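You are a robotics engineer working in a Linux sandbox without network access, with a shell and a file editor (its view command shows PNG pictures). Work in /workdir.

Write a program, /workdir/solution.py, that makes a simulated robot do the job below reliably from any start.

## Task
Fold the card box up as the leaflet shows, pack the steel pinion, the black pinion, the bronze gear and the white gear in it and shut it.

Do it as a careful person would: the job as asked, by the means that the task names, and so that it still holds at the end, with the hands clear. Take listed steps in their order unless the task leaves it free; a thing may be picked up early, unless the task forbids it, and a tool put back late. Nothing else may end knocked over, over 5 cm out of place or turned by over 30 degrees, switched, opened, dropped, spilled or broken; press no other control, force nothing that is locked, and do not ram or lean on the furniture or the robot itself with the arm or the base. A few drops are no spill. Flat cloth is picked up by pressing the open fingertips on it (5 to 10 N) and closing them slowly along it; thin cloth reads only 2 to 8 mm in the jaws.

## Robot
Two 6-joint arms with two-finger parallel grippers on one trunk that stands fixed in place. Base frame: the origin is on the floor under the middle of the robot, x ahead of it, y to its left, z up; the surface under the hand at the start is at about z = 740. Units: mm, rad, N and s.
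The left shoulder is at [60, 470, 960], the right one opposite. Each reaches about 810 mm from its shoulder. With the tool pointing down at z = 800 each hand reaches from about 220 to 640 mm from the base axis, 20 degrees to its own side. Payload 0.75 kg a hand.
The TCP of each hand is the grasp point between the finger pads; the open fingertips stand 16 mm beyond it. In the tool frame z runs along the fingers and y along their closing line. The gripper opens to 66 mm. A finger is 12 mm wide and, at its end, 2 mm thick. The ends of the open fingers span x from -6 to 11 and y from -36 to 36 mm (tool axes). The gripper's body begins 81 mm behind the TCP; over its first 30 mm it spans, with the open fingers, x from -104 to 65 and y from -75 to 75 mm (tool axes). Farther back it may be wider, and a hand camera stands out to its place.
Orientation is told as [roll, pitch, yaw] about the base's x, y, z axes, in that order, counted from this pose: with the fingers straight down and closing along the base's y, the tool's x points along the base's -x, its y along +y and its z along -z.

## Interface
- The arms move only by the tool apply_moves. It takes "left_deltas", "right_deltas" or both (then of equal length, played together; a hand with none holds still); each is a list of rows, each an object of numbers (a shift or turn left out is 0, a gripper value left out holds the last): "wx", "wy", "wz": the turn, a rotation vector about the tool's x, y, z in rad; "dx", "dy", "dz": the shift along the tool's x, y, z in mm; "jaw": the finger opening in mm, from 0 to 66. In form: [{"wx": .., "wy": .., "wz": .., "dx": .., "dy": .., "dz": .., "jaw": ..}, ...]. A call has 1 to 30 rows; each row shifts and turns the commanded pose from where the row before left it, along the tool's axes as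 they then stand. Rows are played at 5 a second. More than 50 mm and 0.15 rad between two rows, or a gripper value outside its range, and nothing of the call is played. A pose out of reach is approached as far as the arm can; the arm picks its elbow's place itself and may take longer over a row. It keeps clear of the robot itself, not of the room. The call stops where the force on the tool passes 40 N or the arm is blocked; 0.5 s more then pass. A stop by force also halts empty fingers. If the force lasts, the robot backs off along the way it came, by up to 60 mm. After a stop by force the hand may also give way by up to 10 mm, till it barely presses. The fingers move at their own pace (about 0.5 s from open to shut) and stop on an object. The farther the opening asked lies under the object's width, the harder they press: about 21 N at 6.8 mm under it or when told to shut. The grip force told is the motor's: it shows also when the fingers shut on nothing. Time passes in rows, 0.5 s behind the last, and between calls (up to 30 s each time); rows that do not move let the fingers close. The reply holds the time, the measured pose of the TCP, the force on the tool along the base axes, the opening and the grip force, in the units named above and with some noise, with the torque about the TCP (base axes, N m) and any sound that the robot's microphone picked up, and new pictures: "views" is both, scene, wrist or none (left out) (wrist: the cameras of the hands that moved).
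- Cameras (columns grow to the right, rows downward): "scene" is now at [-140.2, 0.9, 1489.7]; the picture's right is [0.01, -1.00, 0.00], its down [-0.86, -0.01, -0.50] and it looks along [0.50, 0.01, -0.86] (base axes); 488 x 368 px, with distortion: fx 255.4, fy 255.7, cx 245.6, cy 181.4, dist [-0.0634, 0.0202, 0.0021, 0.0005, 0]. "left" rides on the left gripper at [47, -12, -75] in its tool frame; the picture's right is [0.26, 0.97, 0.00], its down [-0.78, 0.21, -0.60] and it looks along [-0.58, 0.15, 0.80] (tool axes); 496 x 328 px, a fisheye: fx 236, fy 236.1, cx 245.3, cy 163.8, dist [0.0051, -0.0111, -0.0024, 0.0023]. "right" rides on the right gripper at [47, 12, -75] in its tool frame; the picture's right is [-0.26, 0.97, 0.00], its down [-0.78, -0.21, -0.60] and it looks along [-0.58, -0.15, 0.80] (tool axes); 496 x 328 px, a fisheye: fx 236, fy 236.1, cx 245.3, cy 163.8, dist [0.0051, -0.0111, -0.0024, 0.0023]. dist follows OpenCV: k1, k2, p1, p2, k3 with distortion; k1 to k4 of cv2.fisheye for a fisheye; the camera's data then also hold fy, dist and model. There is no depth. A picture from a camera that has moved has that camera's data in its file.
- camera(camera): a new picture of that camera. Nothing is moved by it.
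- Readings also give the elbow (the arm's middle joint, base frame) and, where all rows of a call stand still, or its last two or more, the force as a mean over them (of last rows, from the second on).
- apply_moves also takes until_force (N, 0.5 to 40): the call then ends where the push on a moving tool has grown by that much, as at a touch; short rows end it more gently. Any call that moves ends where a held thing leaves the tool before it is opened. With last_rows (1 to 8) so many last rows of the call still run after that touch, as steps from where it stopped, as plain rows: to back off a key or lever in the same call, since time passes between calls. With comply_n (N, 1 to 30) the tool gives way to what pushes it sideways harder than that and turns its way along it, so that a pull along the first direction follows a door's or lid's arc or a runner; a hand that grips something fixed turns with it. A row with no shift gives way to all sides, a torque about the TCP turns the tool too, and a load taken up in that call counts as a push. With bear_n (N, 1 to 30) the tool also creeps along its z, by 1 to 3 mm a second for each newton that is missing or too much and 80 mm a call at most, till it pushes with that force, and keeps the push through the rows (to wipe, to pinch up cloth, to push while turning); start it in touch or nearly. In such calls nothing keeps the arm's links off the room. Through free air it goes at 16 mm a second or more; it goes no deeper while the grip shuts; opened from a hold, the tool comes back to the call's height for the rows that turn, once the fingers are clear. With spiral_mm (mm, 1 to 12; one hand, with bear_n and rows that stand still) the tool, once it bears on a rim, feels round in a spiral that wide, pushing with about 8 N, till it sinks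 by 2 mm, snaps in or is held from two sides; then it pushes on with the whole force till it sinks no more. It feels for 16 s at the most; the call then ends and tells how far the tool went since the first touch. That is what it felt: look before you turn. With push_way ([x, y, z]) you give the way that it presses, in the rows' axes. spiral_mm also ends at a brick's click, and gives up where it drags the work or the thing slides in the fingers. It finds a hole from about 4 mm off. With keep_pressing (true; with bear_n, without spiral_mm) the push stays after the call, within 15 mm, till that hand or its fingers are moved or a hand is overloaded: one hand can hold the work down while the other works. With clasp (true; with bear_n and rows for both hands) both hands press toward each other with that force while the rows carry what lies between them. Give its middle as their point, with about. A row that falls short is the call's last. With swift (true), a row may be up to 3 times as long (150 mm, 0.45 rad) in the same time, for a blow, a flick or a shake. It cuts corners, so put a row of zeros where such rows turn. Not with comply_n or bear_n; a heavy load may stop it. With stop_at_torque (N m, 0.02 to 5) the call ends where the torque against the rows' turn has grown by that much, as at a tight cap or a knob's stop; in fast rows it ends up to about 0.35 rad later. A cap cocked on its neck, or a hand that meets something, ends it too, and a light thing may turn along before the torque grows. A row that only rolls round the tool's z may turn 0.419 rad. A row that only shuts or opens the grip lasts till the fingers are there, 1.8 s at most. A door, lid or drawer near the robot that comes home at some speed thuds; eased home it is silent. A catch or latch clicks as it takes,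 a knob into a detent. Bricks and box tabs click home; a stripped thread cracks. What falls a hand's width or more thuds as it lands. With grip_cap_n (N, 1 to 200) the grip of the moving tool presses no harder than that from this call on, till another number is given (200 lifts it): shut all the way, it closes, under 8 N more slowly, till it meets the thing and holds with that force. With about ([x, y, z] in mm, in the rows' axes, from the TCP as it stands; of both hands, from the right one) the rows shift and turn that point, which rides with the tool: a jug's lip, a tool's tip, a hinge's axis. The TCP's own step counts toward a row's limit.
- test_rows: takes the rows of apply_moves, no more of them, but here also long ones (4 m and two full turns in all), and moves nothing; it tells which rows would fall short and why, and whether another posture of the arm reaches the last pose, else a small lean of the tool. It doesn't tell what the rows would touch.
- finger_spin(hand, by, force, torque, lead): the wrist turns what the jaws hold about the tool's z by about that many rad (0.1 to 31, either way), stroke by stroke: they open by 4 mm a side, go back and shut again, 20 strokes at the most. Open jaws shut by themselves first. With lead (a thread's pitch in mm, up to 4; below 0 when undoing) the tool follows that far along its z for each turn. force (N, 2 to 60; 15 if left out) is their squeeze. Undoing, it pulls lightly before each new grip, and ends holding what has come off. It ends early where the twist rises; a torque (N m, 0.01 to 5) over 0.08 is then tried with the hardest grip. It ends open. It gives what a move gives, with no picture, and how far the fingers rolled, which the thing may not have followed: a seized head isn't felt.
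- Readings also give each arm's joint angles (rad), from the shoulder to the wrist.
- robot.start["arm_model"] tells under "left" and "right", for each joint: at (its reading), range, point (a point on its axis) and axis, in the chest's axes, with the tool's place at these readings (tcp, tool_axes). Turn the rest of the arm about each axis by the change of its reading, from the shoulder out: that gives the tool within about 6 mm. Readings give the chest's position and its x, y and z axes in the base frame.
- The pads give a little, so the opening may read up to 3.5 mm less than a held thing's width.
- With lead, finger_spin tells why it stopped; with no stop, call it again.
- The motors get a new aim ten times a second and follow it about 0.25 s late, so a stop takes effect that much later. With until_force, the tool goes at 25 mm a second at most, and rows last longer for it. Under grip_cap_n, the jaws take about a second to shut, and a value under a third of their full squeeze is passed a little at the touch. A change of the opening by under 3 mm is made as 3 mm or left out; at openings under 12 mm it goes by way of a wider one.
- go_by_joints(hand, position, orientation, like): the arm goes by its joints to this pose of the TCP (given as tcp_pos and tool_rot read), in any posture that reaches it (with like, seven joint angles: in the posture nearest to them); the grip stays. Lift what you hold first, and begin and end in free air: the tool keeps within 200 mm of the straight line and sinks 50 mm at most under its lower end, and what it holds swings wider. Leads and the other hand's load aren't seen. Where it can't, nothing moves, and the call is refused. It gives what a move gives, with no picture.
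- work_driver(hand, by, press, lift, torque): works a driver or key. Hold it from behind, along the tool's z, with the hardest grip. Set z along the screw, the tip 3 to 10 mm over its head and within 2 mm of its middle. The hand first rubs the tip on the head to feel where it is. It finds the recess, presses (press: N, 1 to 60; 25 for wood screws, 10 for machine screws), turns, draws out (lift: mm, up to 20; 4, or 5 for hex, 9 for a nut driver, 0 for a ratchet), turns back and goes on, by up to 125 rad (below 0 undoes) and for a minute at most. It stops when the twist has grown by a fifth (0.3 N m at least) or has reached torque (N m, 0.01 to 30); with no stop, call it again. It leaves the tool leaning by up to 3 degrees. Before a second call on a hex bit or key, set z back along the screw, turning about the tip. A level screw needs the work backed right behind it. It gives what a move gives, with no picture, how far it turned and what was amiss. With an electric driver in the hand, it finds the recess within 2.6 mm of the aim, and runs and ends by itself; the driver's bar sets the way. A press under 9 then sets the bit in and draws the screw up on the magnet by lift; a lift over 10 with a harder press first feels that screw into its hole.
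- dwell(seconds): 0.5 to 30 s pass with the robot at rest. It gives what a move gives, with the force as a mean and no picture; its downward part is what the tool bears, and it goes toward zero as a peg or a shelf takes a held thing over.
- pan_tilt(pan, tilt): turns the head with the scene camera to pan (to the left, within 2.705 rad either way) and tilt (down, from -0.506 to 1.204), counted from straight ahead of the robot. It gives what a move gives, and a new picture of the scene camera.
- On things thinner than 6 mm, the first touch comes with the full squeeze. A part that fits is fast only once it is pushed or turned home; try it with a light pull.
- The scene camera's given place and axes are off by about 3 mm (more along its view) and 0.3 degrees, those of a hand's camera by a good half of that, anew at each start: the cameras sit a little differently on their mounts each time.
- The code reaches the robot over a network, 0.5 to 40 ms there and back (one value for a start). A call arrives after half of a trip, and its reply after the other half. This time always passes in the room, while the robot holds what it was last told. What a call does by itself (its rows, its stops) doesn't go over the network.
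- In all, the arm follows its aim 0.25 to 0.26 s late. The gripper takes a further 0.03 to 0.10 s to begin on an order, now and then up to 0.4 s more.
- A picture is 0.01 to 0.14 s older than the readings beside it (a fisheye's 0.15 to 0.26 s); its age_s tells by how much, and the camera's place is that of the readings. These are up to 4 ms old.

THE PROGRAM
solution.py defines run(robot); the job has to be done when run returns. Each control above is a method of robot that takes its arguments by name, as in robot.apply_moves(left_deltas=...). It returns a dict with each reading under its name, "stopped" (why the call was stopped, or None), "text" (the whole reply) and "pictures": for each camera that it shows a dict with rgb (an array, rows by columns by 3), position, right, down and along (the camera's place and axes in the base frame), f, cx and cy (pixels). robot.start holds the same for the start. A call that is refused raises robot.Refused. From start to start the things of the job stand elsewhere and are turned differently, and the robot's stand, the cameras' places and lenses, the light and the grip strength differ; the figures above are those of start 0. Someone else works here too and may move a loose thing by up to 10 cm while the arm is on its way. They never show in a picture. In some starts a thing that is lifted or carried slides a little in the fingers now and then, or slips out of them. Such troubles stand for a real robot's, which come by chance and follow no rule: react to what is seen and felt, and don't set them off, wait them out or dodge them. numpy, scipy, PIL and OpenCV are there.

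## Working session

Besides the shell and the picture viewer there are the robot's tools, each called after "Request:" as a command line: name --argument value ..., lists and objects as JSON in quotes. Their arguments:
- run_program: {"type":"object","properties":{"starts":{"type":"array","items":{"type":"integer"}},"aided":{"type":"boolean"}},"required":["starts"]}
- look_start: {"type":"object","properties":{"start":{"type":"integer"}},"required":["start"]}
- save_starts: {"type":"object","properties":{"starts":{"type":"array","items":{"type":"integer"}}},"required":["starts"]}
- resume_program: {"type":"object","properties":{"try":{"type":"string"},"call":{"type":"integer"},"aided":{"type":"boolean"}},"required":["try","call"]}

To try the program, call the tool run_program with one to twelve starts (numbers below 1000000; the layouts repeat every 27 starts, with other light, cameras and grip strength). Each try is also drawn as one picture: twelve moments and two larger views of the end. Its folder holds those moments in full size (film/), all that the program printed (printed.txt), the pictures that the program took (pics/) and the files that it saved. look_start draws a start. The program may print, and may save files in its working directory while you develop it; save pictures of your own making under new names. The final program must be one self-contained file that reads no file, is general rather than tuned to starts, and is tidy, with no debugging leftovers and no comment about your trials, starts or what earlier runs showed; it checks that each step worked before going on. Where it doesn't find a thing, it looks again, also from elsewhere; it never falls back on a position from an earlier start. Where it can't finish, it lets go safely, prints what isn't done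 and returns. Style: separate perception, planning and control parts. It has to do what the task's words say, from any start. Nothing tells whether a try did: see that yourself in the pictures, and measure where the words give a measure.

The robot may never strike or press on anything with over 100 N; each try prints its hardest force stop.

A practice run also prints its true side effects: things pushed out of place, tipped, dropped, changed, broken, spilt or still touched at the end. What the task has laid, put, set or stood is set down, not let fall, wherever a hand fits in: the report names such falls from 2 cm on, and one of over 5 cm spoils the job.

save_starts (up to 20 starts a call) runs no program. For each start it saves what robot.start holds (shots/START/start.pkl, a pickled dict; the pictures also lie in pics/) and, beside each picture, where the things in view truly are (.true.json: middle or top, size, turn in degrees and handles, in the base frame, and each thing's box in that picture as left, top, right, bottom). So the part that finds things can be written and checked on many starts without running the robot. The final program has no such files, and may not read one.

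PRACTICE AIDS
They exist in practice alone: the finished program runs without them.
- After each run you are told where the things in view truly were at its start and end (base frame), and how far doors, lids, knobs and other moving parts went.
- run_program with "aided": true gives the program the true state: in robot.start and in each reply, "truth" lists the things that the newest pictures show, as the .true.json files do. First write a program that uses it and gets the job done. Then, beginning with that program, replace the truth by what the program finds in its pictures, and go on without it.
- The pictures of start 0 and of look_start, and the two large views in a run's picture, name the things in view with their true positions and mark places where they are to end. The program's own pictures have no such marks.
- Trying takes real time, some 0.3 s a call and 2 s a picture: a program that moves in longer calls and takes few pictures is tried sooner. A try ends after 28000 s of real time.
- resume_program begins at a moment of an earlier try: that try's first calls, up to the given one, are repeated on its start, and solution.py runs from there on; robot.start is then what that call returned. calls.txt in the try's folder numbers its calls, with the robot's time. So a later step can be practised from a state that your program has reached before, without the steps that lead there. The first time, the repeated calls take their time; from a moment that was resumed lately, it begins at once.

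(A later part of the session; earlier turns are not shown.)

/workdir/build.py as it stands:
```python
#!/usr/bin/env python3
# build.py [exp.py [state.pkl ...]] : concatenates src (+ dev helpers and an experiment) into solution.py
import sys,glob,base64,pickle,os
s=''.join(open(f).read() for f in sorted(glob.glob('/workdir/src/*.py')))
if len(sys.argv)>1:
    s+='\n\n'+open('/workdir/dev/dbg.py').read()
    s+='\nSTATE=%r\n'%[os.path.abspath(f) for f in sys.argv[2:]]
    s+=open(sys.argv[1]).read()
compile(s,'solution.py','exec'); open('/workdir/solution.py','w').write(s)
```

```bash
cd /workdir && python3 dev/dry.py wing 2>&1 | grep -i "fail\|twist" | cut -c1-150; ./build.py dev/full.py && cp -r src bak/src_067
```

```text
   twist:1465<fold_wing:1609  | lt:nW=0 lB:nW=9
   twist:1469<fold_wing:1609  | lt:nW=0 lB:nW=9 lB:Fl=0 lB:Lid=6 lt:Lid=4 lt:Fl=3
   twist:1469<fold_wing:1609  | lt:Lid=0 lB:Lid=3 lt:Fl=0 lB:Fl=0
   twist:1471<fold_wing:1609  | lB:Lid=7 lB:Fl=0
   twist:1465<fold_wing:1609  | lt:fW=0 lB:fW=9
   twist:1469<fold_wing:1609 q4 0.37-1.13 | lt:fW=0 lB:fW=9 lB:Fl=0 lB:Lid=4 lt:Lid=2 lt:Fl=1
   twist:1469<fold_wing:1609 q4 0.33-0.33 roll 2.80 | lt:Lid=0 lB:Lid=2 lt:Fl=0 lB:Fl=0
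   twist:1471<fold_wing:1609 q4 0.39-0.91 | lt:Lid=3 lB:Lid=5 lt:Fl=3 lB:Fl=0
```

Request:
run_program --starts '[8,22,229,172,30,32,41,47,51,55,63,77]' --aided true

```text
start 8: the program ran to its end; ended at 1171 s after 602 calls; force stops 0; side effects: none; picture: runs/067_start8/film.png
truly, at the start (base frame, mm): card box middle [297.0, -62.0, 741.0], turned 2.0 degrees; steel pinion middle [549.0, 44.0, 749.0], turned -165.0 degrees; card box inside top [297.0, -60.0, 743.0], turned 2.0 degrees; black pinion middle [475.0, 0.0, 749.0], turned 10.0 degrees; bronze gear middle [437.0, -300.0, 749.0], turned 117.0 degrees; white gear middle [511.0, -140.0, 749.0], turned 42.0 degrees; card box right front ear middle [409.0, -165.0, 741.0], turned to -0.0 degrees (shut 90.0, open 0.0); card box right back ear middle [400.0, 50.0, 741.0], turned to 0.0 degrees (shut 90.0, open 0.0); card box back wall middle [292.0, 47.0, 741.0], turned to -0.0 degrees (shut 90.0, open 0.0); card box inner wall middle [304.0, -229.0, 741.0], turned to -0.0 degrees (shut 90.0, open 0.0); card box wall top middle [303.0, -200.0, 741.0], turned to -0.0 degrees (shut 90.0, open 0.0); card box front wall middle [301.0, -170.0, 741.0], turned to -0.0 degrees (shut 90.0, open 0.0); card box right lid wing middle [385.0, 157.0, 741.0], turned to 0.0 degrees (shut 90.0, open 0.0); card box lid middle [288.0, 150.0, 741.0], turned to 0.0 degrees (shut 90.0, open 0.0); card box right side middle [405.0, -57.0, 741.0], turned to -0.0 degrees (shut 90.0, open 0.0); card box left back ear middle [185.0, 41.0, 741.0], turned to 0.0 degrees (shut 90.0, open 0.0)
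truly, at the end (base frame, mm): steel pinion middle [395.0, 60.0, 752.0], turned -165.0 degrees; card box back wall middle [363.0, 109.0, 768.0], turned to 87.7 degrees (shut 90.0, open 0.0)
truly, parts that move: card box right front ear turns from 90 (shut) to 0 (open) degrees: -0 at the start, -50 to 145.4 on the way, 89.6 at the end; card box right back ear turns from 90 (shut) to 0 (open) degrees: 0 at the start, -49.9 to 146.6 on the way, 89.5 at the end; card box back wall turns from 90 (shut) to 0 (open) degrees: -0 at the start, -0.7 to 90.6 on the way, 87.7 at the end; card box inner wall turns from 90 (shut) to 0 (open) degrees: -0 at the start, -0 to 98.7 on the way, 88 at the end; card box wall top turns from 90 (shut) to 0 (open) degrees: -0 at the start, -0.3 to 97.3 on the way, 91.2 at the end; card box front wall turns from 90 (shut) to 0 (open) degrees: -0 at the start, -0.1 to 90.5 on the way, 89.5 at the end; card box right lid wing turns from 90 (shut) to 0 (open) degrees: 0 at the start, 0 to 151.9 on the way, 88.3 at the end; card box lid turns from 90 (shut) to 0 (open) degrees: 0 at the start, -5.6 to 93.8 on the way, 93.8 at the end
setting the gears aside: stopped in row 4 (right hand): the held thing left the tool; the commanded pose is now the measured one
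packing the gears: no gear is in the fingers
packing the gears: stopped in row 7 (right hand): the held thing left the tool; the commanded pose is now the measured one
DONE
calls 602 pics 85 t 1171 real 998 {'the gears aside': 5, 'the gears': 6}

start 22: the program ran to its end; ended at 1125 s after 572 calls; force stops 0; side effects: none; picture: runs/067_start22/film.png
truly, at the start (base frame, mm): card box middle [321.0, -93.0, 741.0], turned -1.0 degrees; steel pinion middle [515.0, 148.0, 749.0], turned -117.0 degrees; card box inside top [321.0, -91.0, 743.0], turned -1.0 degrees; black pinion middle [507.0, 51.0, 749.0], turned 58.0 degrees; bronze gear middle [513.0, -46.0, 749.0], turned -88.0 degrees; white gear middle [531.0, -189.0, 749.0], turned 155.0 degrees; card box lid middle [323.0, 119.0, 741.0], turned to 0.0 degrees (shut 90.0, open 0.0); card box right lid wing middle [420.0, 121.0, 741.0], turned to 0.0 degrees (shut 90.0, open 0.0); card box right front ear middle [428.0, -201.0, 741.0], turned to -0.0 degrees (shut 90.0, open 0.0); card box lid flap middle [324.0, 217.0, 741.0], turned to 0.0 degrees (shut 90.0, open 0.0); card box back wall middle [322.0, 16.0, 741.0], turned to -0.0 degrees (shut 90.0, open 0.0); card box left lid wing middle [226.0, 123.0, 741.0], turned to 0.0 degrees (shut 90.0, open 0.0); card box inner wall middle [320.0, -260.0, 741.0], turned to -0.0 degrees (shut 90.0, open 0.0); card box right back ear middle [430.0, 14.0, 741.0], turned to 0.0 degrees (shut 90.0, open 0.0); card box wall top middle [320.0, -231.0, 741.0], turned to -0.0 degrees (shut 90.0, open 0.0); card box left back ear middle [214.0, 16.0, 741.0], turned to 0.0 degrees (shut 90.0, open 0.0)
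truly, at the end (base frame, mm): steel pinion middle [325.0, 43.0, 752.0], turned -118.0 degrees
truly, parts that move: card box lid turns from 90 (shut) to 0 (open) degrees: 0 at the start, -5.5 to 92.4 on the way, 92.4 at the end; card box right lid wing turns from 90 (shut) to 0 (open) degrees: 0 at the start, 0 to 152 on the way, 90.6 at the end; card box right front ear turns from 90 (shut) to 0 (open) degrees: -0 at the start, -55.8 to 145.1 on the way, 89.6 at the end; card box lid flap turns from 90 (shut) to 0 (open) degrees: 0 at the start, -38 to 118.2 on the way, 87.4 at the end; card box back wall turns from 90 (shut) to 0 (open) degrees: -0 at the start, -0.7 to 90.6 on the way, 87.6 at the end; card box left lid wing turns from 90 (shut) to 0 (open) degrees: 0 at the start, -0.5 to 151.5 on the way, 89.1 at the end; card box inner wall turns from 90 (shut) to 0 (open) degrees: -0 at the start, -0 to 98.7 on the way, 88.6 at the end; card box right back ear turns from 90 (shut) to 0 (open) degrees: 0 at the start, -55.8 to 147.3 on the way, 89.5 at the end
folding the far wing: stopped in row 6 (left hand): the arm was blocked; the commanded pose is now the measured one
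packing the gears: stopped in row 6 (right hand): the held thing left the tool; the commanded pose is now the measured one
DONE
calls 572 pics 79 t 1125 real 999 {'the gears aside': 4, 'the gears': 5}

start 229: the program ran to its end; ended at 1167 s after 596 calls; force stops 0; side effects: none; picture: runs/067_start229/film.png
truly, at the start (base frame, mm): card box middle [368.0, -177.0, 741.0], turned 14.0 degrees; steel pinion middle [568.0, 171.0, 749.0], turned -148.0 degrees; card box inside top [368.0, -175.0, 743.0], turned 14.0 degrees; black pinion middle [603.0, 52.0, 749.0], turned -98.0 degrees; bronze gear middle [583.0, -49.0, 749.0], turned -64.0 degrees; white gear middle [568.0, -163.0, 749.0], turned -59.0 degrees; card box lid flap middle [295.0, 124.0, 741.0], turned to 0.0 degrees (shut 90.0, open 0.0); card box lid middle [318.0, 29.0, 741.0], turned to 0.0 degrees (shut 90.0, open 0.0); card box right lid wing middle [412.0, 55.0, 741.0], turned to 0.0 degrees (shut 90.0, open 0.0); card box front wall middle [394.0, -282.0, 741.0], turned to -0.0 degrees (shut 90.0, open 0.0); card box left front ear middle [288.0, -307.0, 741.0], turned to -0.0 degrees (shut 90.0, open 0.0); card box left side middle [263.0, -202.0, 741.0], turned to -0.0 degrees (shut 90.0, open 0.0); card box wall top middle [401.0, -311.0, 741.0], turned to -0.0 degrees (shut 90.0, open 0.0); card box left lid wing middle [223.0, 9.0, 741.0], turned to 0.0 degrees (shut 90.0, open 0.0); card box inner wall middle [407.0, -340.0, 741.0], turned to -0.0 degrees (shut 90.0, open 0.0); card box back wall middle [343.0, -72.0, 741.0], turned to -0.0 degrees (shut 90.0, open 0.0)
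truly, at the end (base frame, mm): steel pinion middle [327.0, 53.0, 752.0], turned -146.0 degrees
truly, parts that move: card box lid flap turns from 90 (shut) to 0 (open) degrees: 0 at the start, -36.8 to 116.7 on the way, 86.2 at the end; card box lid turns from 90 (shut) to 0 (open) degrees: 0 at the start, -1.4 to 93.6 on the way, 93.6 at the end; card box right lid wing turns from 90 (shut) to 0 (open) degrees: 0 at the start, 0 to 149.9 on the way, 88.1 at the end; card box front wall turns from 90 (shut) to 0 (open) degrees: -0 at the start, -0.1 to 90.6 on the way, 89.5 at the end; card box left front ear turns from 90 (shut) to 0 (open) degrees: -0 at the start, -60.3 to 147.9 on the way, 89.6 at the end; card box left side turns from 90 (shut) to 0 (open) degrees: -0 at the start, -0 to 155.2 on the way, 90.3 at the end; card box wall top turns from 90 (shut) to 0 (open) degrees: -0 at the start, -0.3 to 97.9 on the way, 91.7 at the end; card box left lid wing turns from 90 (shut) to 0 (open) degrees: 0 at the start, -0.2 to 150.7 on the way, 88.1 at the end
packing the gears: stopped in row 6 (left hand): the held thing left the tool; the commanded pose is now the measured one
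DONE
calls 596 pics 81 t 1166 real 1017 {'the gears aside': 4, 'the gears': 5}

start 172: the program ran to its end; ended at 1118 s after 569 calls; force stops 0; side effects: none; picture: runs/067_start172/film.png
truly, at the start (base frame, mm): card box middle [328.0, 145.0, 741.0], turned -11.0 degrees; steel pinion middle [532.0, 211.0, 749.0], turned -154.0 degrees; card box inside top [328.0, 146.0, 743.0], turned -11.0 degrees; black pinion middle [523.0, 340.0, 749.0], turned 129.0 degrees; bronze gear middle [571.0, 60.0, 749.0], turned -51.0 degrees; white gear middle [567.0, -118.0, 749.0], turned 142.0 degrees; card box inner wall middle [297.0, -20.0, 741.0], turned to -0.0 degrees (shut 90.0, open 0.0); card box wall top middle [302.0, 9.0, 741.0], turned to -0.0 degrees (shut 90.0, open 0.0); card box lid flap middle [386.0, 449.0, 741.0], turned to 0.0 degrees (shut 90.0, open 0.0); card box right front ear middle [414.0, 19.0, 741.0], turned to -0.0 degrees (shut 90.0, open 0.0); card box front wall middle [308.0, 38.0, 741.0], turned to -0.0 degrees (shut 90.0, open 0.0); card box right lid wing middle [464.0, 337.0, 741.0], turned to 0.0 degrees (shut 90.0, open 0.0); card box lid middle [367.0, 352.0, 741.0], turned to 0.0 degrees (shut 90.0, open 0.0); card box left lid wing middle [272.0, 374.0, 741.0], turned to 0.0 degrees (shut 90.0, open 0.0); card box left front ear middle [202.0, 59.0, 741.0], turned to -0.0 degrees (shut 90.0, open 0.0); card box right side middle [434.0, 124.0, 741.0], turned to -0.0 degrees (shut 90.0, open 0.0)
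truly, at the end (base frame, mm): bronze gear middle [331.0, -2.0, 752.0], turned -48.0 degrees
truly, parts that move: card box inner wall turns from 90 (shut) to 0 (open) degrees: -0 at the start, -0 to 98.6 on the way, 88 at the end; card box wall top turns from 90 (shut) to 0 (open) degrees: -0 at the start, -0.2 to 97.8 on the way, 91.2 at the end; card box lid flap turns from 90 (shut) to 0 (open) degrees: 0 at the start, -37.9 to 119 on the way, 86.2 at the end; card box right front ear turns from 90 (shut) to 0 (open) degrees: -0 at the start, -55.9 to 145.9 on the way, 89.6 at the end; card box front wall turns from 90 (shut) to 0 (open) degrees: -0 at the start, -0.1 to 90.5 on the way, 89.5 at the end; card box right lid wing turns from 90 (shut) to 0 (open) degrees: 0 at the start, 0 to 151.5 on the way, 89.2 at the end; card box lid turns from 90 (shut) to 0 (open) degrees: 0 at the start, -2.1 to 93.5 on the way, 93.5 at the end; card box left lid wing turns from 90 (shut) to 0 (open) degrees: 0 at the start, 0 to 152.1 on the way, 89.5 at the end
packing the gears: no gear is in the fingers
DONE
calls 569 pics 79 t 1118 real 972 {'the gears aside': 4, 'the gears': 5}

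start 30: the program ran to its end; ended at 1117 s after 573 calls; force stops 0; side effects: none; picture: runs/067_start30/film.png
truly, at the start (base frame, mm): card box middle [270.0, 21.0, 741.0], turned -7.0 degrees; steel pinion middle [547.0, 135.0, 749.0], turned -158.0 degrees; card box inside top [271.0, 22.0, 743.0], turned -7.0 degrees; black pinion middle [518.0, 214.0, 749.0], turned -46.0 degrees; bronze gear middle [522.0, 19.0, 749.0], turned -79.0 degrees; white gear middle [442.0, -157.0, 749.0], turned 41.0 degrees; card box right front ear middle [365.0, -99.0, 741.0], turned to -0.0 degrees (shut 90.0, open 0.0); card box front wall middle [257.0, -87.0, 741.0], turned to -0.0 degrees (shut 90.0, open 0.0); card box right side middle [378.0, 8.0, 741.0], turned to -0.0 degrees (shut 90.0, open 0.0); card box wall top middle [254.0, -116.0, 741.0], turned to -0.0 degrees (shut 90.0, open 0.0); card box inner wall middle [250.0, -146.0, 741.0], turned to -0.0 degrees (shut 90.0, open 0.0); card box right lid wing middle [393.0, 222.0, 741.0], turned to 0.0 degrees (shut 90.0, open 0.0); card box right back ear middle [391.0, 114.0, 741.0], turned to 0.0 degrees (shut 90.0, open 0.0); card box lid middle [296.0, 230.0, 741.0], turned to 0.0 degrees (shut 90.0, open 0.0); card box back wall middle [284.0, 128.0, 741.0], turned to -0.0 degrees (shut 90.0, open 0.0); card box left front ear middle [150.0, -73.0, 741.0], turned to -0.0 degrees (shut 90.0, open 0.0)
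truly, at the end (base frame, mm): bronze gear middle [316.0, -10.0, 752.0], turned -77.0 degrees
truly, parts that move: card box right front ear turns from 90 (shut) to 0 (open) degrees: -0 at the start, -53.9 to 147 on the way, 89.6 at the end; card box front wall turns from 90 (shut) to 0 (open) degrees: -0 at the start, -0.1 to 90.5 on the way, 89.5 at the end; card box right side turns from 90 (shut) to 0 (open) degrees: -0 at the start, -0 to 153.6 on the way, 90 at the end; card box wall top turns from 90 (shut) to 0 (open) degrees: -0 at the start, -0.3 to 97.8 on the way, 91 at the end; card box inner wall turns from 90 (shut) to 0 (open) degrees: -0 at the start, -0 to 99 on the way, 88.3 at the end; card box right lid wing turns from 90 (shut) to 0 (open) degrees: 0 at the start, 0 to 149 on the way, 88.1 at the end; card box right back ear turns from 90 (shut) to 0 (open) degrees: 0 at the start, -53.9 to 146.8 on the way, 89.5 at the end; card box lid turns from 90 (shut) to 0 (open) degrees: 0 at the start, -2.2 to 92.6 on the way, 92.6 at the end
setting the gears aside: the gear is no longer there
DONE
calls 573 pics 77 t 1117 real 1001 {'the gears aside': 5, 'the gears': 4}

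start 32: the program ran to its end; ended at 1136 s after 586 calls; force stops 0; side effects: none; picture: runs/067_start32/film.png
truly, at the start (base frame, mm): card box middle [311.0, -100.0, 741.0], turned -23.0 degrees; steel pinion middle [533.0, 129.0, 749.0], turned 155.0 degrees; card box inside top [312.0, -99.0, 743.0], turned -23.0 degrees; black pinion middle [576.0, -1.0, 749.0], turned -48.0 degrees; bronze gear middle [578.0, -96.0, 749.0], turned 164.0 degrees; white gear middle [574.0, -184.0, 749.0], turned -124.0 degrees; card box right front ear middle [368.0, -242.0, 741.0], turned to -0.0 degrees (shut 90.0, open 0.0); card box left back ear middle [254.0, 41.0, 741.0], turned to 0.0 degrees (shut 90.0, open 0.0); card box front wall middle [269.0, -200.0, 741.0], turned to -0.0 degrees (shut 90.0, open 0.0); card box left lid wing middle [306.0, 135.0, 741.0], turned to 0.0 degrees (shut 90.0, open 0.0); card box wall top middle [257.0, -227.0, 741.0], turned to -0.0 degrees (shut 90.0, open 0.0); card box inner wall middle [245.0, -255.0, 741.0], turned to -0.0 degrees (shut 90.0, open 0.0); card box right side middle [411.0, -143.0, 741.0], turned to -0.0 degrees (shut 90.0, open 0.0); card box back wall middle [354.0, -1.0, 741.0], turned to -0.0 degrees (shut 90.0, open 0.0); card box lid middle [394.0, 94.0, 741.0], turned to 0.0 degrees (shut 90.0, open 0.0); card box left side middle [212.0, -58.0, 741.0], turned to -0.0 degrees (shut 90.0, open 0.0)
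truly, at the end (base frame, mm): steel pinion middle [403.0, 64.0, 752.0], turned 158.0 degrees; card box back wall middle [366.0, 110.0, 768.0], turned to 87.8 degrees (shut 90.0, open 0.0)
truly, parts that move: card box right front ear turns from 90 (shut) to 0 (open) degrees: -0 at the start, -43.6 to 147 on the way, 89.6 at the end; card box left back ear turns from 90 (shut) to 0 (open) degrees: 0 at the start, -57.8 to 148 on the way, 87.2 at the end; card box front wall turns from 90 (shut) to 0 (open) degrees: -0 at the start, -0.2 to 90.5 on the way, 89.5 at the end; card box left lid wing turns from 90 (shut) to 0 (open) degrees: 0 at the start, -0.2 to 150.2 on the way, 88.1 at the end; card box wall top turns from 90 (shut) to 0 (open) degrees: -0 at the start, -0.3 to 97.7 on the way, 89.6 at the end; card box inner wall turns from 90 (shut) to 0 (open) degrees: -0 at the start, -0 to 98.7 on the way, 89.6 at the end; card box right side turns from 90 (shut) to 0 (open) degrees: -0 at the start, -0 to 150.7 on the way, 89.9 at the end; card box back wall turns from 90 (shut) to 0 (open) degrees: -0 at the start, -1 to 90.5 on the way, 87.8 at the end
setting the gears aside: stopped in row 4 (right hand): the held thing left the tool; the commanded pose is now the measured one
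DONE
calls 586 pics 77 t 1136 real 971 {'the gears aside': 5, 'the gears': 4}

start 41: the program ran to its end; ended at 1086 s after 543 calls; force stops 0; side effects: none; picture: runs/067_start41/film.png
truly, at the start (base frame, mm): card box middle [350.0, -101.0, 741.0], turned 4.0 degrees; steel pinion middle [574.0, 145.0, 749.0], turned -79.0 degrees; card box inside top [350.0, -99.0, 743.0], turned 4.0 degrees; black pinion middle [527.0, 24.0, 749.0], turned 175.0 degrees; bronze gear middle [590.0, -94.0, 749.0], turned -72.0 degrees; white gear middle [546.0, -251.0, 749.0], turned -40.0 degrees; card box front wall middle [357.0, -209.0, 741.0], turned to -0.0 degrees (shut 90.0, open 0.0); card box wall top middle [359.0, -239.0, 741.0], turned to -0.0 degrees (shut 90.0, open 0.0); card box inner wall middle [361.0, -268.0, 741.0], turned to -0.0 degrees (shut 90.0, open 0.0); card box right front ear middle [465.0, -202.0, 741.0], turned to -0.0 degrees (shut 90.0, open 0.0); card box left front ear middle [249.0, -215.0, 741.0], turned to -0.0 degrees (shut 90.0, open 0.0); card box right side middle [458.0, -94.0, 741.0], turned to -0.0 degrees (shut 90.0, open 0.0); card box left side middle [242.0, -108.0, 741.0], turned to -0.0 degrees (shut 90.0, open 0.0); card box back wall middle [343.0, 7.0, 741.0], turned to -0.0 degrees (shut 90.0, open 0.0); card box right back ear middle [451.0, 13.0, 741.0], turned to 0.0 degrees (shut 90.0, open 0.0); card box left back ear middle [235.0, -1.0, 741.0], turned to 0.0 degrees (shut 90.0, open 0.0)
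truly, at the end (base frame, mm): black pinion middle [329.0, 49.0, 752.0], turned 174.0 degrees
truly, parts that move: card box front wall turns from 90 (shut) to 0 (open) degrees: -0 at the start, -0.1 to 90.5 on the way, 89.5 at the end; card box wall top turns from 90 (shut) to 0 (open) degrees: -0 at the start, -0.3 to 97.9 on the way, 90.5 at the end; card box inner wall turns from 90 (shut) to 0 (open) degrees: -0 at the start, -0 to 98 on the way, 88.7 at the end; card box right front ear turns from 90 (shut) to 0 (open) degrees: -0 at the start, -48.5 to 145.7 on the way, 89.6 at the end; card box left front ear turns from 90 (shut) to 0 (open) degrees: -0 at the start, -61.5 to 147.2 on the way, 89.6 at the end; card box right side turns from 90 (shut) to 0 (open) degrees: -0 at the start, -0 to 152.1 on the way, 90 at the end; card box left side turns from 90 (shut) to 0 (open) degrees: -0 at the start, -0 to 155.7 on the way, 90 at the end; card box back wall turns from 90 (shut) to 0 (open) degrees: -0 at the start, -1.5 to 90.6 on the way, 87.7 at the end
DONE
calls 543 pics 75 t 1086 real 940 {'the gears aside': 4, 'the gears': 4}

start 47: the program ran to its end; ended at 1108 s after 551 calls; force stops 0; side effects: none; picture: runs/067_start47/film.png
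truly, at the start (base frame, mm): card box middle [339.0, -81.0, 741.0], turned 1.0 degrees; steel pinion middle [497.0, 198.0, 749.0], turned 14.0 degrees; card box inside top [339.0, -79.0, 743.0], turned 1.0 degrees; black pinion middle [498.0, 93.0, 749.0], turned -64.0 degrees; bronze gear middle [505.0, -22.0, 749.0], turned -8.0 degrees; white gear middle [534.0, -116.0, 749.0], turned -58.0 degrees; card box right lid wing middle [433.0, 136.0, 741.0], turned to 0.0 degrees (shut 90.0, open 0.0); card box lid middle [336.0, 131.0, 741.0], turned to 0.0 degrees (shut 90.0, open 0.0); card box lid flap middle [334.0, 229.0, 741.0], turned to 0.0 degrees (shut 90.0, open 0.0); card box back wall middle [337.0, 28.0, 741.0], turned to -0.0 degrees (shut 90.0, open 0.0); card box right back ear middle [445.0, 29.0, 741.0], turned to 0.0 degrees (shut 90.0, open 0.0); card box front wall middle [341.0, -189.0, 741.0], turned to -0.0 degrees (shut 90.0, open 0.0); card box wall top middle [341.0, -219.0, 741.0], turned to -0.0 degrees (shut 90.0, open 0.0); card box left lid wing middle [238.0, 132.0, 741.0], turned to 0.0 degrees (shut 90.0, open 0.0); card box inner wall middle [342.0, -248.0, 741.0], turned to -0.0 degrees (shut 90.0, open 0.0); card box right front ear middle [449.0, -186.0, 741.0], turned to -0.0 degrees (shut 90.0, open 0.0)
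truly, at the end (base frame, mm): steel pinion middle [324.0, 47.0, 752.0], turned 17.0 degrees
truly, parts that move: card box right lid wing turns from 90 (shut) to 0 (open) degrees: 0 at the start, -0.1 to 152 on the way, 88.2 at the end; card box lid turns from 90 (shut) to 0 (open) degrees: 0 at the start, -6.1 to 93.1 on the way, 93.1 at the end; card box lid flap turns from 90 (shut) to 0 (open) degrees: 0 at the start, -36.2 to 110.9 on the way, 86.7 at the end; card box back wall turns from 90 (shut) to 0 (open) degrees: -0 at the start, -0.6 to 90.5 on the way, 87.6 at the end; card box right back ear turns from 90 (shut) to 0 (open) degrees: 0 at the start, -64.6 to 146.1 on the way, 89.5 at the end; card box front wall turns from 90 (shut) to 0 (open) degrees: -0 at the start, -0.1 to 90.5 on the way, 89.5 at the end; card box wall top turns from 90 (shut) to 0 (open) degrees: -0 at the start, -0.2 to 97.8 on the way, 90.7 at the end; card box left lid wing turns from 90 (shut) to 0 (open) degrees: 0 at the start, 0 to 151 on the way, 88.1 at the end
setting the gears aside: the gear is no longer there
DONE
calls 551 pics 77 t 1108 real 953 {'the gears aside': 5, 'the gears': 4}

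start 51: the program ran to its end; ended at 1131 s after 569 calls; force stops 0; side effects: none; picture: runs/067_start51/film.png
truly, at the start (base frame, mm): card box middle [358.0, -7.0, 741.0], turned 32.0 degrees; steel pinion middle [533.0, 53.0, 749.0], turned -85.0 degrees; card box inside top [357.0, -6.0, 743.0], turned 32.0 degrees; black pinion middle [582.0, -14.0, 749.0], turned -164.0 degrees; bronze gear middle [559.0, -129.0, 749.0], turned 18.0 degrees; white gear middle [465.0, -240.0, 749.0], turned -149.0 degrees; card box back wall middle [301.0, 85.0, 741.0], turned to -0.0 degrees (shut 90.0, open 0.0); card box right back ear middle [393.0, 141.0, 741.0], turned to 0.0 degrees (shut 90.0, open 0.0); card box right side middle [450.0, 49.0, 741.0], turned to -0.0 degrees (shut 90.0, open 0.0); card box lid middle [247.0, 172.0, 741.0], turned to -0.0 degrees (shut 90.0, open 0.0); card box left back ear middle [210.0, 27.0, 741.0], turned to 0.0 degrees (shut 90.0, open 0.0); card box right lid wing middle [328.0, 226.0, 741.0], turned to 0.0 degrees (shut 90.0, open 0.0); card box left front ear middle [322.0, -156.0, 741.0], turned to -0.0 degrees (shut 90.0, open 0.0); card box left side middle [266.0, -64.0, 741.0], turned to -0.0 degrees (shut 90.0, open 0.0); card box inner wall middle [446.0, -150.0, 741.0], turned to -0.0 degrees (shut 90.0, open 0.0); card box wall top middle [430.0, -125.0, 741.0], turned to -0.0 degrees (shut 90.0, open 0.0)
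truly, at the end (base frame, mm): steel pinion middle [396.0, 44.0, 752.0], turned -84.0 degrees
truly, parts that move: card box back wall turns from 90 (shut) to 0 (open) degrees: -0 at the start, -1.8 to 90.6 on the way, 87.7 at the end; card box right back ear turns from 90 (shut) to 0 (open) degrees: 0 at the start, -68 to 146.8 on the way, 89.5 at the end; card box right side turns from 90 (shut) to 0 (open) degrees: -0 at the start, -0 to 157.6 on the way, 89.9 at the end; card box lid turns from 90 (shut) to 0 (open) degrees: -0 at the start, -7.6 to 94.1 on the way, 93.5 at the end; card box left back ear turns from 90 (shut) to 0 (open) degrees: 0 at the start, -60.9 to 145.7 on the way, 85.9 at the end; card box right lid wing turns from 90 (shut) to 0 (open) degrees: 0 at the start, 0 to 151.8 on the way, 89 at the end; card box left front ear turns from 90 (shut) to 0 (open) degrees: -0 at the start, -60.9 to 147.6 on the way, 89.6 at the end; card box left side turns from 90 (shut) to 0 (open) degrees: -0 at the start, -0 to 155.7 on the way, 90 at the end
folding the far wing: stopped in row 6 (left hand): the arm was blocked; the commanded pose is now the measured one
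DONE
calls 569 pics 77 t 1131 real 964 {'the gears aside': 4, 'the gears': 4}

start 55: the program ran to its end; ended at 1111 s after 560 calls; force stops 0; side effects: none; picture: runs/067_start55/film.png
truly, at the start (base frame, mm): card box middle [321.0, 70.0, 741.0], turned 18.0 degrees; steel pinion middle [481.0, 185.0, 749.0], turned -8.0 degrees; card box inside top [321.0, 72.0, 743.0], turned 18.0 degrees; black pinion middle [557.0, 154.0, 749.0], turned 122.0 degrees; bronze gear middle [533.0, 44.0, 749.0], turned -7.0 degrees; white gear middle [500.0, -116.0, 749.0], turned 119.0 degrees; card box right back ear middle [392.0, 205.0, 741.0], turned to 0.0 degrees (shut 90.0, open 0.0); card box back wall middle [288.0, 173.0, 741.0], turned to -0.0 degrees (shut 90.0, open 0.0); card box right lid wing middle [349.0, 304.0, 741.0], turned to 0.0 degrees (shut 90.0, open 0.0); card box front wall middle [354.0, -33.0, 741.0], turned to -0.0 degrees (shut 90.0, open 0.0); card box wall top middle [363.0, -62.0, 741.0], turned to -0.0 degrees (shut 90.0, open 0.0); card box inner wall middle [372.0, -90.0, 741.0], turned to -0.0 degrees (shut 90.0, open 0.0); card box right side middle [424.0, 103.0, 741.0], turned to -0.0 degrees (shut 90.0, open 0.0); card box lid middle [257.0, 271.0, 741.0], turned to 0.0 degrees (shut 90.0, open 0.0); card box left front ear middle [251.0, -65.0, 741.0], turned to -0.0 degrees (shut 90.0, open 0.0); card box right front ear middle [457.0, 0.0, 741.0], turned to -0.0 degrees (shut 90.0, open 0.0)
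truly, at the end (base frame, mm): steel pinion middle [329.0, -15.0, 752.0], turned -10.0 degrees
truly, parts that move: card box right back ear turns from 90 (shut) to 0 (open) degrees: 0 at the start, -55.6 to 146.9 on the way, 89.9 at the end; card box back wall turns from 90 (shut) to 0 (open) degrees: -0 at the start, -0.3 to 90.8 on the way, 87.5 at the end; card box right lid wing turns from 90 (shut) to 0 (open) degrees: 0 at the start, 0 to 150.7 on the way, 88.3 at the end; card box front wall turns from 90 (shut) to 0 (open) degrees: -0 at the start, -0.1 to 90.5 on the way, 89.5 at the end; card box wall top turns from 90 (shut) to 0 (open) degrees: -0 at the start, -0.3 to 97.2 on the way, 91.1 at the end; card box inner wall turns from 90 (shut) to 0 (open) degrees: -0 at the start, -0 to 98.9 on the way, 88.2 at the end; card box right side turns from 90 (shut) to 0 (open) degrees: -0 at the start, -0 to 154.1 on the way, 89.7 at the end; card box lid turns from 90 (shut) to 0 (open) degrees: 0 at the start, -1.5 to 91.6 on the way, 91.6 at the end
DONE
calls 560 pics 77 t 1111 real 993 {'the gears aside': 4, 'the gears': 4}

start 63: the program ran to its end; ended at 1214 s after 628 calls; force stops 1, the hardest at 48 N; side effects: none; picture: runs/067_start63/film.png
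truly, at the start (base frame, mm): card box middle [289.0, -8.0, 741.0], turned -29.0 degrees; steel pinion middle [546.0, 78.0, 749.0], turned 76.0 degrees; card box inside top [289.0, -7.0, 743.0], turned -29.0 degrees; black pinion middle [517.0, 230.0, 749.0], turned 18.0 degrees; bronze gear middle [504.0, -19.0, 749.0], turned 160.0 degrees; white gear middle [500.0, -100.0, 749.0], turned 42.0 degrees; card box right front ear middle [331.0, -155.0, 741.0], turned to 0.0 degrees (shut 90.0, open 0.0); card box right side middle [383.0, -61.0, 741.0], turned to 0.0 degrees (shut 90.0, open 0.0); card box front wall middle [236.0, -103.0, 742.0], turned to 0.0 degrees (shut 90.0, open 0.0); card box left lid wing middle [307.0, 227.0, 741.0], turned to 0.0 degrees (shut 90.0, open 0.0); card box wall top middle [222.0, -129.0, 742.0], turned to 0.0 degrees (shut 90.0, open 0.0); card box left back ear middle [246.0, 138.0, 741.0], turned to 0.0 degrees (shut 90.0, open 0.0); card box lid middle [391.0, 176.0, 741.0], turned to -0.0 degrees (shut 90.0, open 0.0); card box inner wall middle [207.0, -155.0, 742.0], turned to 0.0 degrees (shut 90.0, open 0.0); card box back wall middle [341.0, 86.0, 741.0], turned to 0.0 degrees (shut 90.0, open 0.0); card box right back ear middle [435.0, 33.0, 741.0], turned to 0.0 degrees (shut 90.0, open 0.0)
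truly, at the end (base frame, mm): card box middle [359.0, 39.0, 741.0], turned 2.0 degrees; steel pinion middle [337.0, 71.0, 752.0], turned 76.0 degrees; card box inside top [359.0, 41.0, 743.0], turned 2.0 degrees; black pinion middle [400.0, 68.0, 752.0], turned 17.0 degrees; bronze gear middle [397.0, 12.0, 752.0], turned 162.0 degrees; white gear middle [333.0, 15.0, 752.0], turned 46.0 degrees; card box lid middle [354.0, 146.0, 858.0], turned to 46.3 degrees (shut 90.0, open 0.0); card box left lid wing middle [278.0, 122.0, 859.0], turned to 88.5 degrees (shut 90.0, open 0.0); card box lid flap middle [356.0, 116.0, 942.0], turned to 63.6 degrees (shut 90.0, open 0.0); card box right lid wing middle [433.0, 128.0, 859.0], turned to 88.7 degrees (shut 90.0, open 0.0); card box back wall middle [355.0, 138.0, 762.0], turned to 50.3 degrees (shut 90.0, open 0.0); card box right back ear middle [408.0, 121.0, 768.0], turned to 86.9 degrees (shut 90.0, open 0.0); wax tub middle [730.0, 530.0, 773.0], turned -90.0 degrees
truly, parts that move: card box right front ear turns from 90 (shut) to 0 (open) degrees: 0 at the start, -55.8 to 145.8 on the way, 89.6 at the end; card box right side turns from 90 (shut) to 0 (open) degrees: 0 at the start, 0 to 154.1 on the way, 89.6 at the end; card box front wall turns from 90 (shut) to 0 (open) degrees: 0 at the start, -0.2 to 90.5 on the way, 89.5 at the end; card box left lid wing turns from 90 (shut) to 0 (open) degrees: 0 at the start, -0.1 to 149.8 on the way, 88.5 at the end; card box wall top turns from 90 (shut) to 0 (open) degrees: 0 at the start, -0.2 to 96.6 on the way, 90 at the end; card box left back ear turns from 90 (shut) to 0 (open) degrees: 0 at the start, -59.5 to 146.5 on the way, 86.9 at the end; card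 box lid turns from 90 (shut) to 0 (open) degrees: -0 at the start, -2.3 to 78.9 on the way, 46.3 at the end; card box inner wall turns from 90 (shut) to 0 (open) degrees: 0 at the start, 0 to 98.9 on the way, 89.2 at the end
shutting the lid: stopped in row 9 (right hand): the force on the tool passed its limit at 48 N (the readings are from after the stop); the commanded pose is now the measured one
shutting the lid: a wing has caught on a side wall
shutting the lid: a wing has caught on a side wall
stopped at shutting the lid
calls 628 pics 85 t 1214 real 1042 {'the gears aside': 4, 'the gears': 4, 'the lid': 4}

start 77: the program ran to its end; ended at 1130 s after 559 calls; force stops 0; side effects: none; picture: runs/067_start77/film.png
truly, at the start (base frame, mm): card box middle [347.0, 82.0, 741.0], turned -25.0 degrees; steel pinion middle [577.0, 219.0, 749.0], turned -61.0 degrees; card box inside top [348.0, 83.0, 743.0], turned -25.0 degrees; black pinion middle [565.0, 126.0, 749.0], turned 65.0 degrees; bronze gear middle [545.0, 36.0, 749.0], turned 146.0 degrees; white gear middle [567.0, -104.0, 749.0], turned -95.0 degrees; card box lid middle [435.0, 274.0, 741.0], turned to 0.0 degrees (shut 90.0, open 0.0); card box back wall middle [392.0, 180.0, 741.0], turned to -0.0 degrees (shut 90.0, open 0.0); card box wall top middle [290.0, -44.0, 741.0], turned to -0.0 degrees (shut 90.0, open 0.0); card box inner wall middle [278.0, -71.0, 741.0], turned to -0.0 degrees (shut 90.0, open 0.0); card box front wall middle [302.0, -17.0, 741.0], turned to -0.0 degrees (shut 90.0, open 0.0); card box left lid wing middle [348.0, 318.0, 741.0], turned to 0.0 degrees (shut 90.0, open 0.0); card box left back ear middle [294.0, 225.0, 741.0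], turned to 0.0 degrees (shut 90.0, open 0.0); card box left front ear middle [204.0, 29.0, 741.0], turned to -0.0 degrees (shut 90.0, open 0.0); card box right front ear middle [401.0, -61.0, 741.0], turned to -0.0 degrees (shut 90.0, open 0.0); card box right lid wing middle [525.0, 237.0, 741.0], turned to 0.0 degrees (shut 90.0, open 0.0)
truly, at the end (base frame, mm): black pinion middle [330.0, -19.0, 752.0], turned 74.0 degrees
truly, parts that move: card box lid turns from 90 (shut) to 0 (open) degrees: 0 at the start, -1.6 to 93.3 on the way, 93.3 at the end; card box back wall turns from 90 (shut) to 0 (open) degrees: -0 at the start, -1.4 to 90.6 on the way, 87.7 at the end; card box wall top turns from 90 (shut) to 0 (open) degrees: -0 at the start, -0.1 to 97.8 on the way, 91.3 at the end; card box inner wall turns from 90 (shut) to 0 (open) degrees: -0 at the start, -0 to 99 on the way, 88 at the end; card box front wall turns from 90 (shut) to 0 (open) degrees: -0 at the start, -0.1 to 90.5 on the way, 89.5 at the end; card box left lid wing turns from 90 (shut) to 0 (open) degrees: 0 at the start, -0.1 to 151 on the way, 88.4 at the end; card box left back ear turns from 90 (shut) to 0 (open) degrees: 0 at the start, -68.1 to 146.7 on the way, 86.4 at the end; card box left front ear turns from 90 (shut) to 0 (open) degrees: -0 at the start, -68.1 to 148.1 on the way, 89.6 at the end
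folding the far wing: stopped in row 6 (left hand): the arm was blocked; the commanded pose is now the measured one
DONE
calls 559 pics 77 t 1130 real 978 {'the gears aside': 4, 'the gears': 4}
```

```bash
cd /workdir && ls && wc -l src/*.py && awk '/shutting the lid/{f=1} f' runs/067_start63/log.txt | cut -c1-260 | head -150
```

```text
bak
build.py
dev
lg.sh
mont.py
pics
runs
shots
solution.py
src
start0
tmp
tools_up.py
  224 src/a_geometry.py
  316 src/b_perception.py
  233 src/c_control.py
  281 src/d_plan.py
  633 src/e_job.py
 1687 total
== 568 t1093 shutting the lid
#569 approach:1190<lower_lid:1644  L(-5,320,98) e(-2,0,-4) F(-8,-1,3) j56 R(3,-114,80) e(1,1,-0) F(-8,-4,4) j0  
#570 approach:1191<lower_lid:1644 pic scene  
#571 lower_lid:1645<shut:1672  L(-2,255,69) e(-2,1,-4) F(-1,1,4) j56 R(3,-86,40) e(1,2,-2) F(-8,-9,4) j0 box(361,18,-1,0) st(331,52,752,0) bl(394,49,752,0) br(394,-7,752,0) wh(330,-3,752,0) 
#572 lower_lid:1645<shut:1672  L(0,255,74) e(0,0,1) F(-2,0,-7) j56 R(0,-87,41) e(-1,1,-1) F(7,5,-8) j0  
#573 lower_lid:1645<shut:1672  R(0,-88,40) e(-1,0,-2) F(5,4,-8) j0  
#574 lower_lid:1645<shut:1672  R(2,-88,42) e(0,0,-0) F(3,4,-7) j0  
#575 lower_lid:1646<shut:1672  L(2,85,69) e(2,2,-3) F(-8,8,5) j56 box(361,16,-1,0) Bk=90 Lid=19 fB=90 nB=90 br(394,-9,752,0) 
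#576 lower_lid:1648<shut:1672  L(1,68,63) e(2,2,-2) F(-10,18,8) j56 R(0,-85,44) e(0,1,2) F(-1,-9,1) j0 Lid=43 Fl=63 
#577 lower_lid:1648<shut:1672  L(2,66,62) e(2,2,-2) F(-1,11,-5) j56 R(1,-85,44) e(0,1,2) F(-1,-8,-1) j0 Lid=51 fB=92 nB=92 
#578 lower_lid:1648<shut:1672  L(1,63,60) e(2,2,-2) F(0,11,-3) j56 R(1,-84,44) e(0,1,2) F(0,-8,-1) j0 Lid=59 
#579 lower_lid:1648<shut:1672  L(1,62,57) e(1,2,-2) F(0,12,-4) j54 R(1,-85,45) e(0,1,3) F(0,-8,-1) j0 Lid=67 
#580 lower_lid:1651<shut:1672  L(-1,64,54) e(-1,4,-4) F(4,-3,2) j54 R(2,-124,69) e(2,4,-1) F(7,6,-8) j0 Lid=70 fB=90 nB=90 
#581 tuck_flap:1657<shut:1673  R(-1,-51,112) e(-2,2,-2) F(2,3,4) j66  
#582 tuck_flap:1657<shut:1673  R(1,-53,111) e(0,0,-3) F(2,3,-4) j66  
#583 tuck_flap:1657<shut:1673  R(1,-53,111) e(0,0,-3) F(12,16,-1) j66  
#584 tuck_flap:1659<shut:1673  R(0,-52,104) e(-1,1,-2) F(12,16,-2) j56  
#585 tuck_flap:1660<shut:1673  R(-2,-48,100) e(2,-2,-0) F(9,2,1) j38 box(365,19,0,0) Bk=86 Lid=78 Fl=77 st(333,54,752,0) bl(397,52,752,0) br(398,-4,752,0) wh(334,-2,752,0) 
#586 tuck_flap:1661<shut:1673  R(-1,-52,102) e(7,5,33) F(-5,-5,-1) j37 box(368,23,1,0) Fl=72 nW=89 st(336,56,752,0) bl(400,56,752,0) br(402,-1,752,0) wh(338,1,752,0) stopped in row 9 (right hand): the force on the tool passed its limit at 48 N (the readings ar
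!!  stopped in row 9 (right hand): the force on the tool passed its limit at 48 N (the readings are from after the stop); the commanded pose is now the measured one
#587 let_go:1224<close:1095  L(-1,64,52) e(0,0,0) F(-5,4,1) j54 Fl=68 
#588 let_go:1226<close:1095  L(-55,497,171) e(-3,0,1) F(9,0,-1) j66  
#589 let_go:1224<close:1095  R(-1,-52,103) e(0,0,0) F(0,-1,-2) j37  
#590 let_go:1226<close:1095  R(-76,-538,172) e(3,6,2) F(2,1,-7) j66 Bk=46 Lid=44 Fl=64 nB=87 
#591 let_go:1228<close:1095 go_by_joints  
#592 let_go:1228<close:1095 go_by_joints  
#593 look:1172<close:1095 pic scene  
#594 inspect:1162<look:1182  R(-121,-43,127) e(0,-1,-3) F(-3,-12,1) j66 fB=87 
#595 inspect:1162<look:1182 pic right  
#596 inspect:1163<look:1182  R(-81,-544,168) e(-2,0,-2) F(-8,3,-2) j66  
   LOOK (366,25,1.7) err(0.4,-0.8,0.3) Fr=90 Rim=90 In=90 Bk=46 Lid=44 Fl=64 fS=92 fW=80[-9] fB=90[+4?] fF=83[-7?] nS=89 nW=88 nB=88 nF=87 
== 596 t1146 shutting the lid
#597 approach:1190<lower_lid:1644  L(-4,191,66) e(-4,2,-4) F(-7,2,5) j0 R(1,-117,76) e(-1,-2,-4) F(-8,-6,4) j0  
#598 approach:1191<lower_lid:1644 pic scene  
#599 lower_lid:1645<shut:1672  L(-4,135,39) e(-4,1,-3) F(-7,4,5) j0 R(1,-86,39) e(0,-1,-3) F(-8,-8,5) j0 In=88 
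#600 lower_lid:1645<shut:1672  L(0,133,41) e(0,0,-1) F(-4,2,-6) j0 R(1,-86,40) e(0,0,-2) F(2,-2,-6) j0 box(369,24,1,0) st(337,58,752,0) bl(400,58,752,0) br(402,1,752,0) wh(338,3,752,0) 
#601 lower_lid:1645<shut:1672  R(-2,-86,41) e(-2,0,-1) F(10,6,-8) j0  
#602 lower_lid:1645<shut:1672  R(2,-86,44) e(1,0,2) F(-4,-4,-4) j0  
#603 lower_lid:1645<shut:1672  R(2,-86,44) e(2,1,2) F(7,3,-3) j0  
#604 lower_lid:1646<shut:1672  L(4,84,38) e(4,4,-3) F(-7,10,5) j0 Bk=90 fB=90 nB=90 
#605 lower_lid:1648<shut:1672  L(3,91,56) e(18,22,-5) F(-1,36,-2) j52 R(2,-91,40) e(13,-13,-2) F(6,-23,1) j0 box(383,17,0,12) Rim=91 fB=111 nB=110 st(352,49,777,12) bl(415,47,777,12) br(416,-9,764,12) wh(352,-6,765,12) 
!!  a wing has caught on a side wall
#606 let_go:1224<close:1095  L(2,91,55) e(19,22,-6) F(4,25,7) j52  
#607 let_go:1226<close:1095  L(-56,487,171) e(-4,-2,1) F(10,1,-0) j66 box(366,30,1,0) Bk=50 fB=87 nB=87 st(339,64,752,0) bl(403,61,752,0) br(402,4,752,0) wh(337,8,752,0) 
#608 let_go:1224<close:1095  R(4,-92,42) e(0,0,-0) F(-5,-3,4) j0  
#609 let_go:1226<close:1095  R(-77,-552,171) e(-1,0,1) F(10,0,-1) j66 Lid=46 
#610 look:1172<close:1095 pic scene  
#611 inspect:1162<look:1182  R(-121,-46,131) e(-1,-2,2) F(-2,-14,-1) j66  
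#612 inspect:1162<look:1182 pic right  
#613 inspect:1163<look:1182  R(-76,-553,169) e(0,-1,-1) F(-8,2,-2) j66  
   LOOK (363,32,1.4) err(1.1,-0.8,-0.0) Fr=90 Rim=90 In=90 Bk=50 Lid=46 Fl=70[+7] fS=91 fW=82[-6] fB=90[+3] fF=83[-7?] nS=89 nW=88 nB=88 nF=87 
== 613 t1181 shutting the lid
#614 approach:1190<lower_lid:1644  L(2,189,64) e(1,1,-7) F(-8,2,4) j0 R(-2,-117,79) e(-4,-1,-1) F(-7,-6,4) j0  
#615 approach:1191<lower_lid:1644 pic scene  
#616 lower_lid:1645<shut:1672  L(1,133,39) e(0,0,-5) F(-7,4,6) j0 R(1,-86,38) e(-1,-2,-4) F(-8,-8,4) j0  
#617 lower_lid:1645<shut:1672  L(1,132,44) e(0,-1,0) F(9,-4,-7) j0 R(1,-86,40) e(0,-2,-2) F(0,-1,-7) j0  
#618 lower_lid:1645<shut:1672  R(2,-86,42) e(1,1,0) F(6,2,-1) j0 box(366,33,1,0) st(340,67,752,0) bl(403,64,752,0) br(402,7,752,0) wh(338,10,752,0) 
#619 lower_lid:1646<shut:1672  L(2,84,39) e(1,3,-2) F(-6,10,6) j0 Bk=90 Lid=43 fB=90 nB=90 
#620 lower_lid:1648<shut:1672  L(0,90,57) e(16,22,-5) F(-2,36,-1) j52 R(3,-91,41) e(14,-12,-1) F(6,-23,0) j0 box(380,26,-1,13) fB=112 nB=111 st(355,57,778,13) bl(418,53,777,13) br(415,-3,764,13) wh(351,2,765,13) 
!!  a wing has caught on a side wall
#621 let_go:1224<close:1095  L(0,91,55) e(15,23,-6) F(6,24,6) j52  
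#622 let_go:1226<close:1095  L(-32,478,172) e(1,-2,2) F(9,1,0) j64 box(359,39,2,0) Bk=50 fB=87 nB=87 st(337,71,752,0) bl(400,68,752,0) br(397,12,752,0) wh(333,15,752,0) 
#623 let_go:1224<close:1095  R(5,-93,43) e(-1,-1,1) F(2,2,2) j0  
#624 let_go:1226<close:1095  R(-82,-557,168) e(-3,1,-2) F(7,-1,-3) j66 Lid=46 
#625 look:1172<close:1095 pic scene  
#626 inspect:1162<look:1182  R(-119,-40,127) e(0,-1,-3) F(-2,-13,0) j66  
#627 inspect:1162<look:1182 pic right  
#628 inspect:1163<look:1182  R(-78,-556,166) e(0,2,-4) F(-8,2,-2) j66  
   LOOK (356,40,2.9) err(0.8,-0.7,0.5) Fr=90 Rim=90 In=90 Bk=49 Lid=47 Fl=59[-4] fS=91 fW=79[-10] fB=90[+4] fF=83[-7?] nS=89 nW=88 nB=88 nF=87 
== 628 t1214 shutting the lid
end
== 628 t1214 end
```

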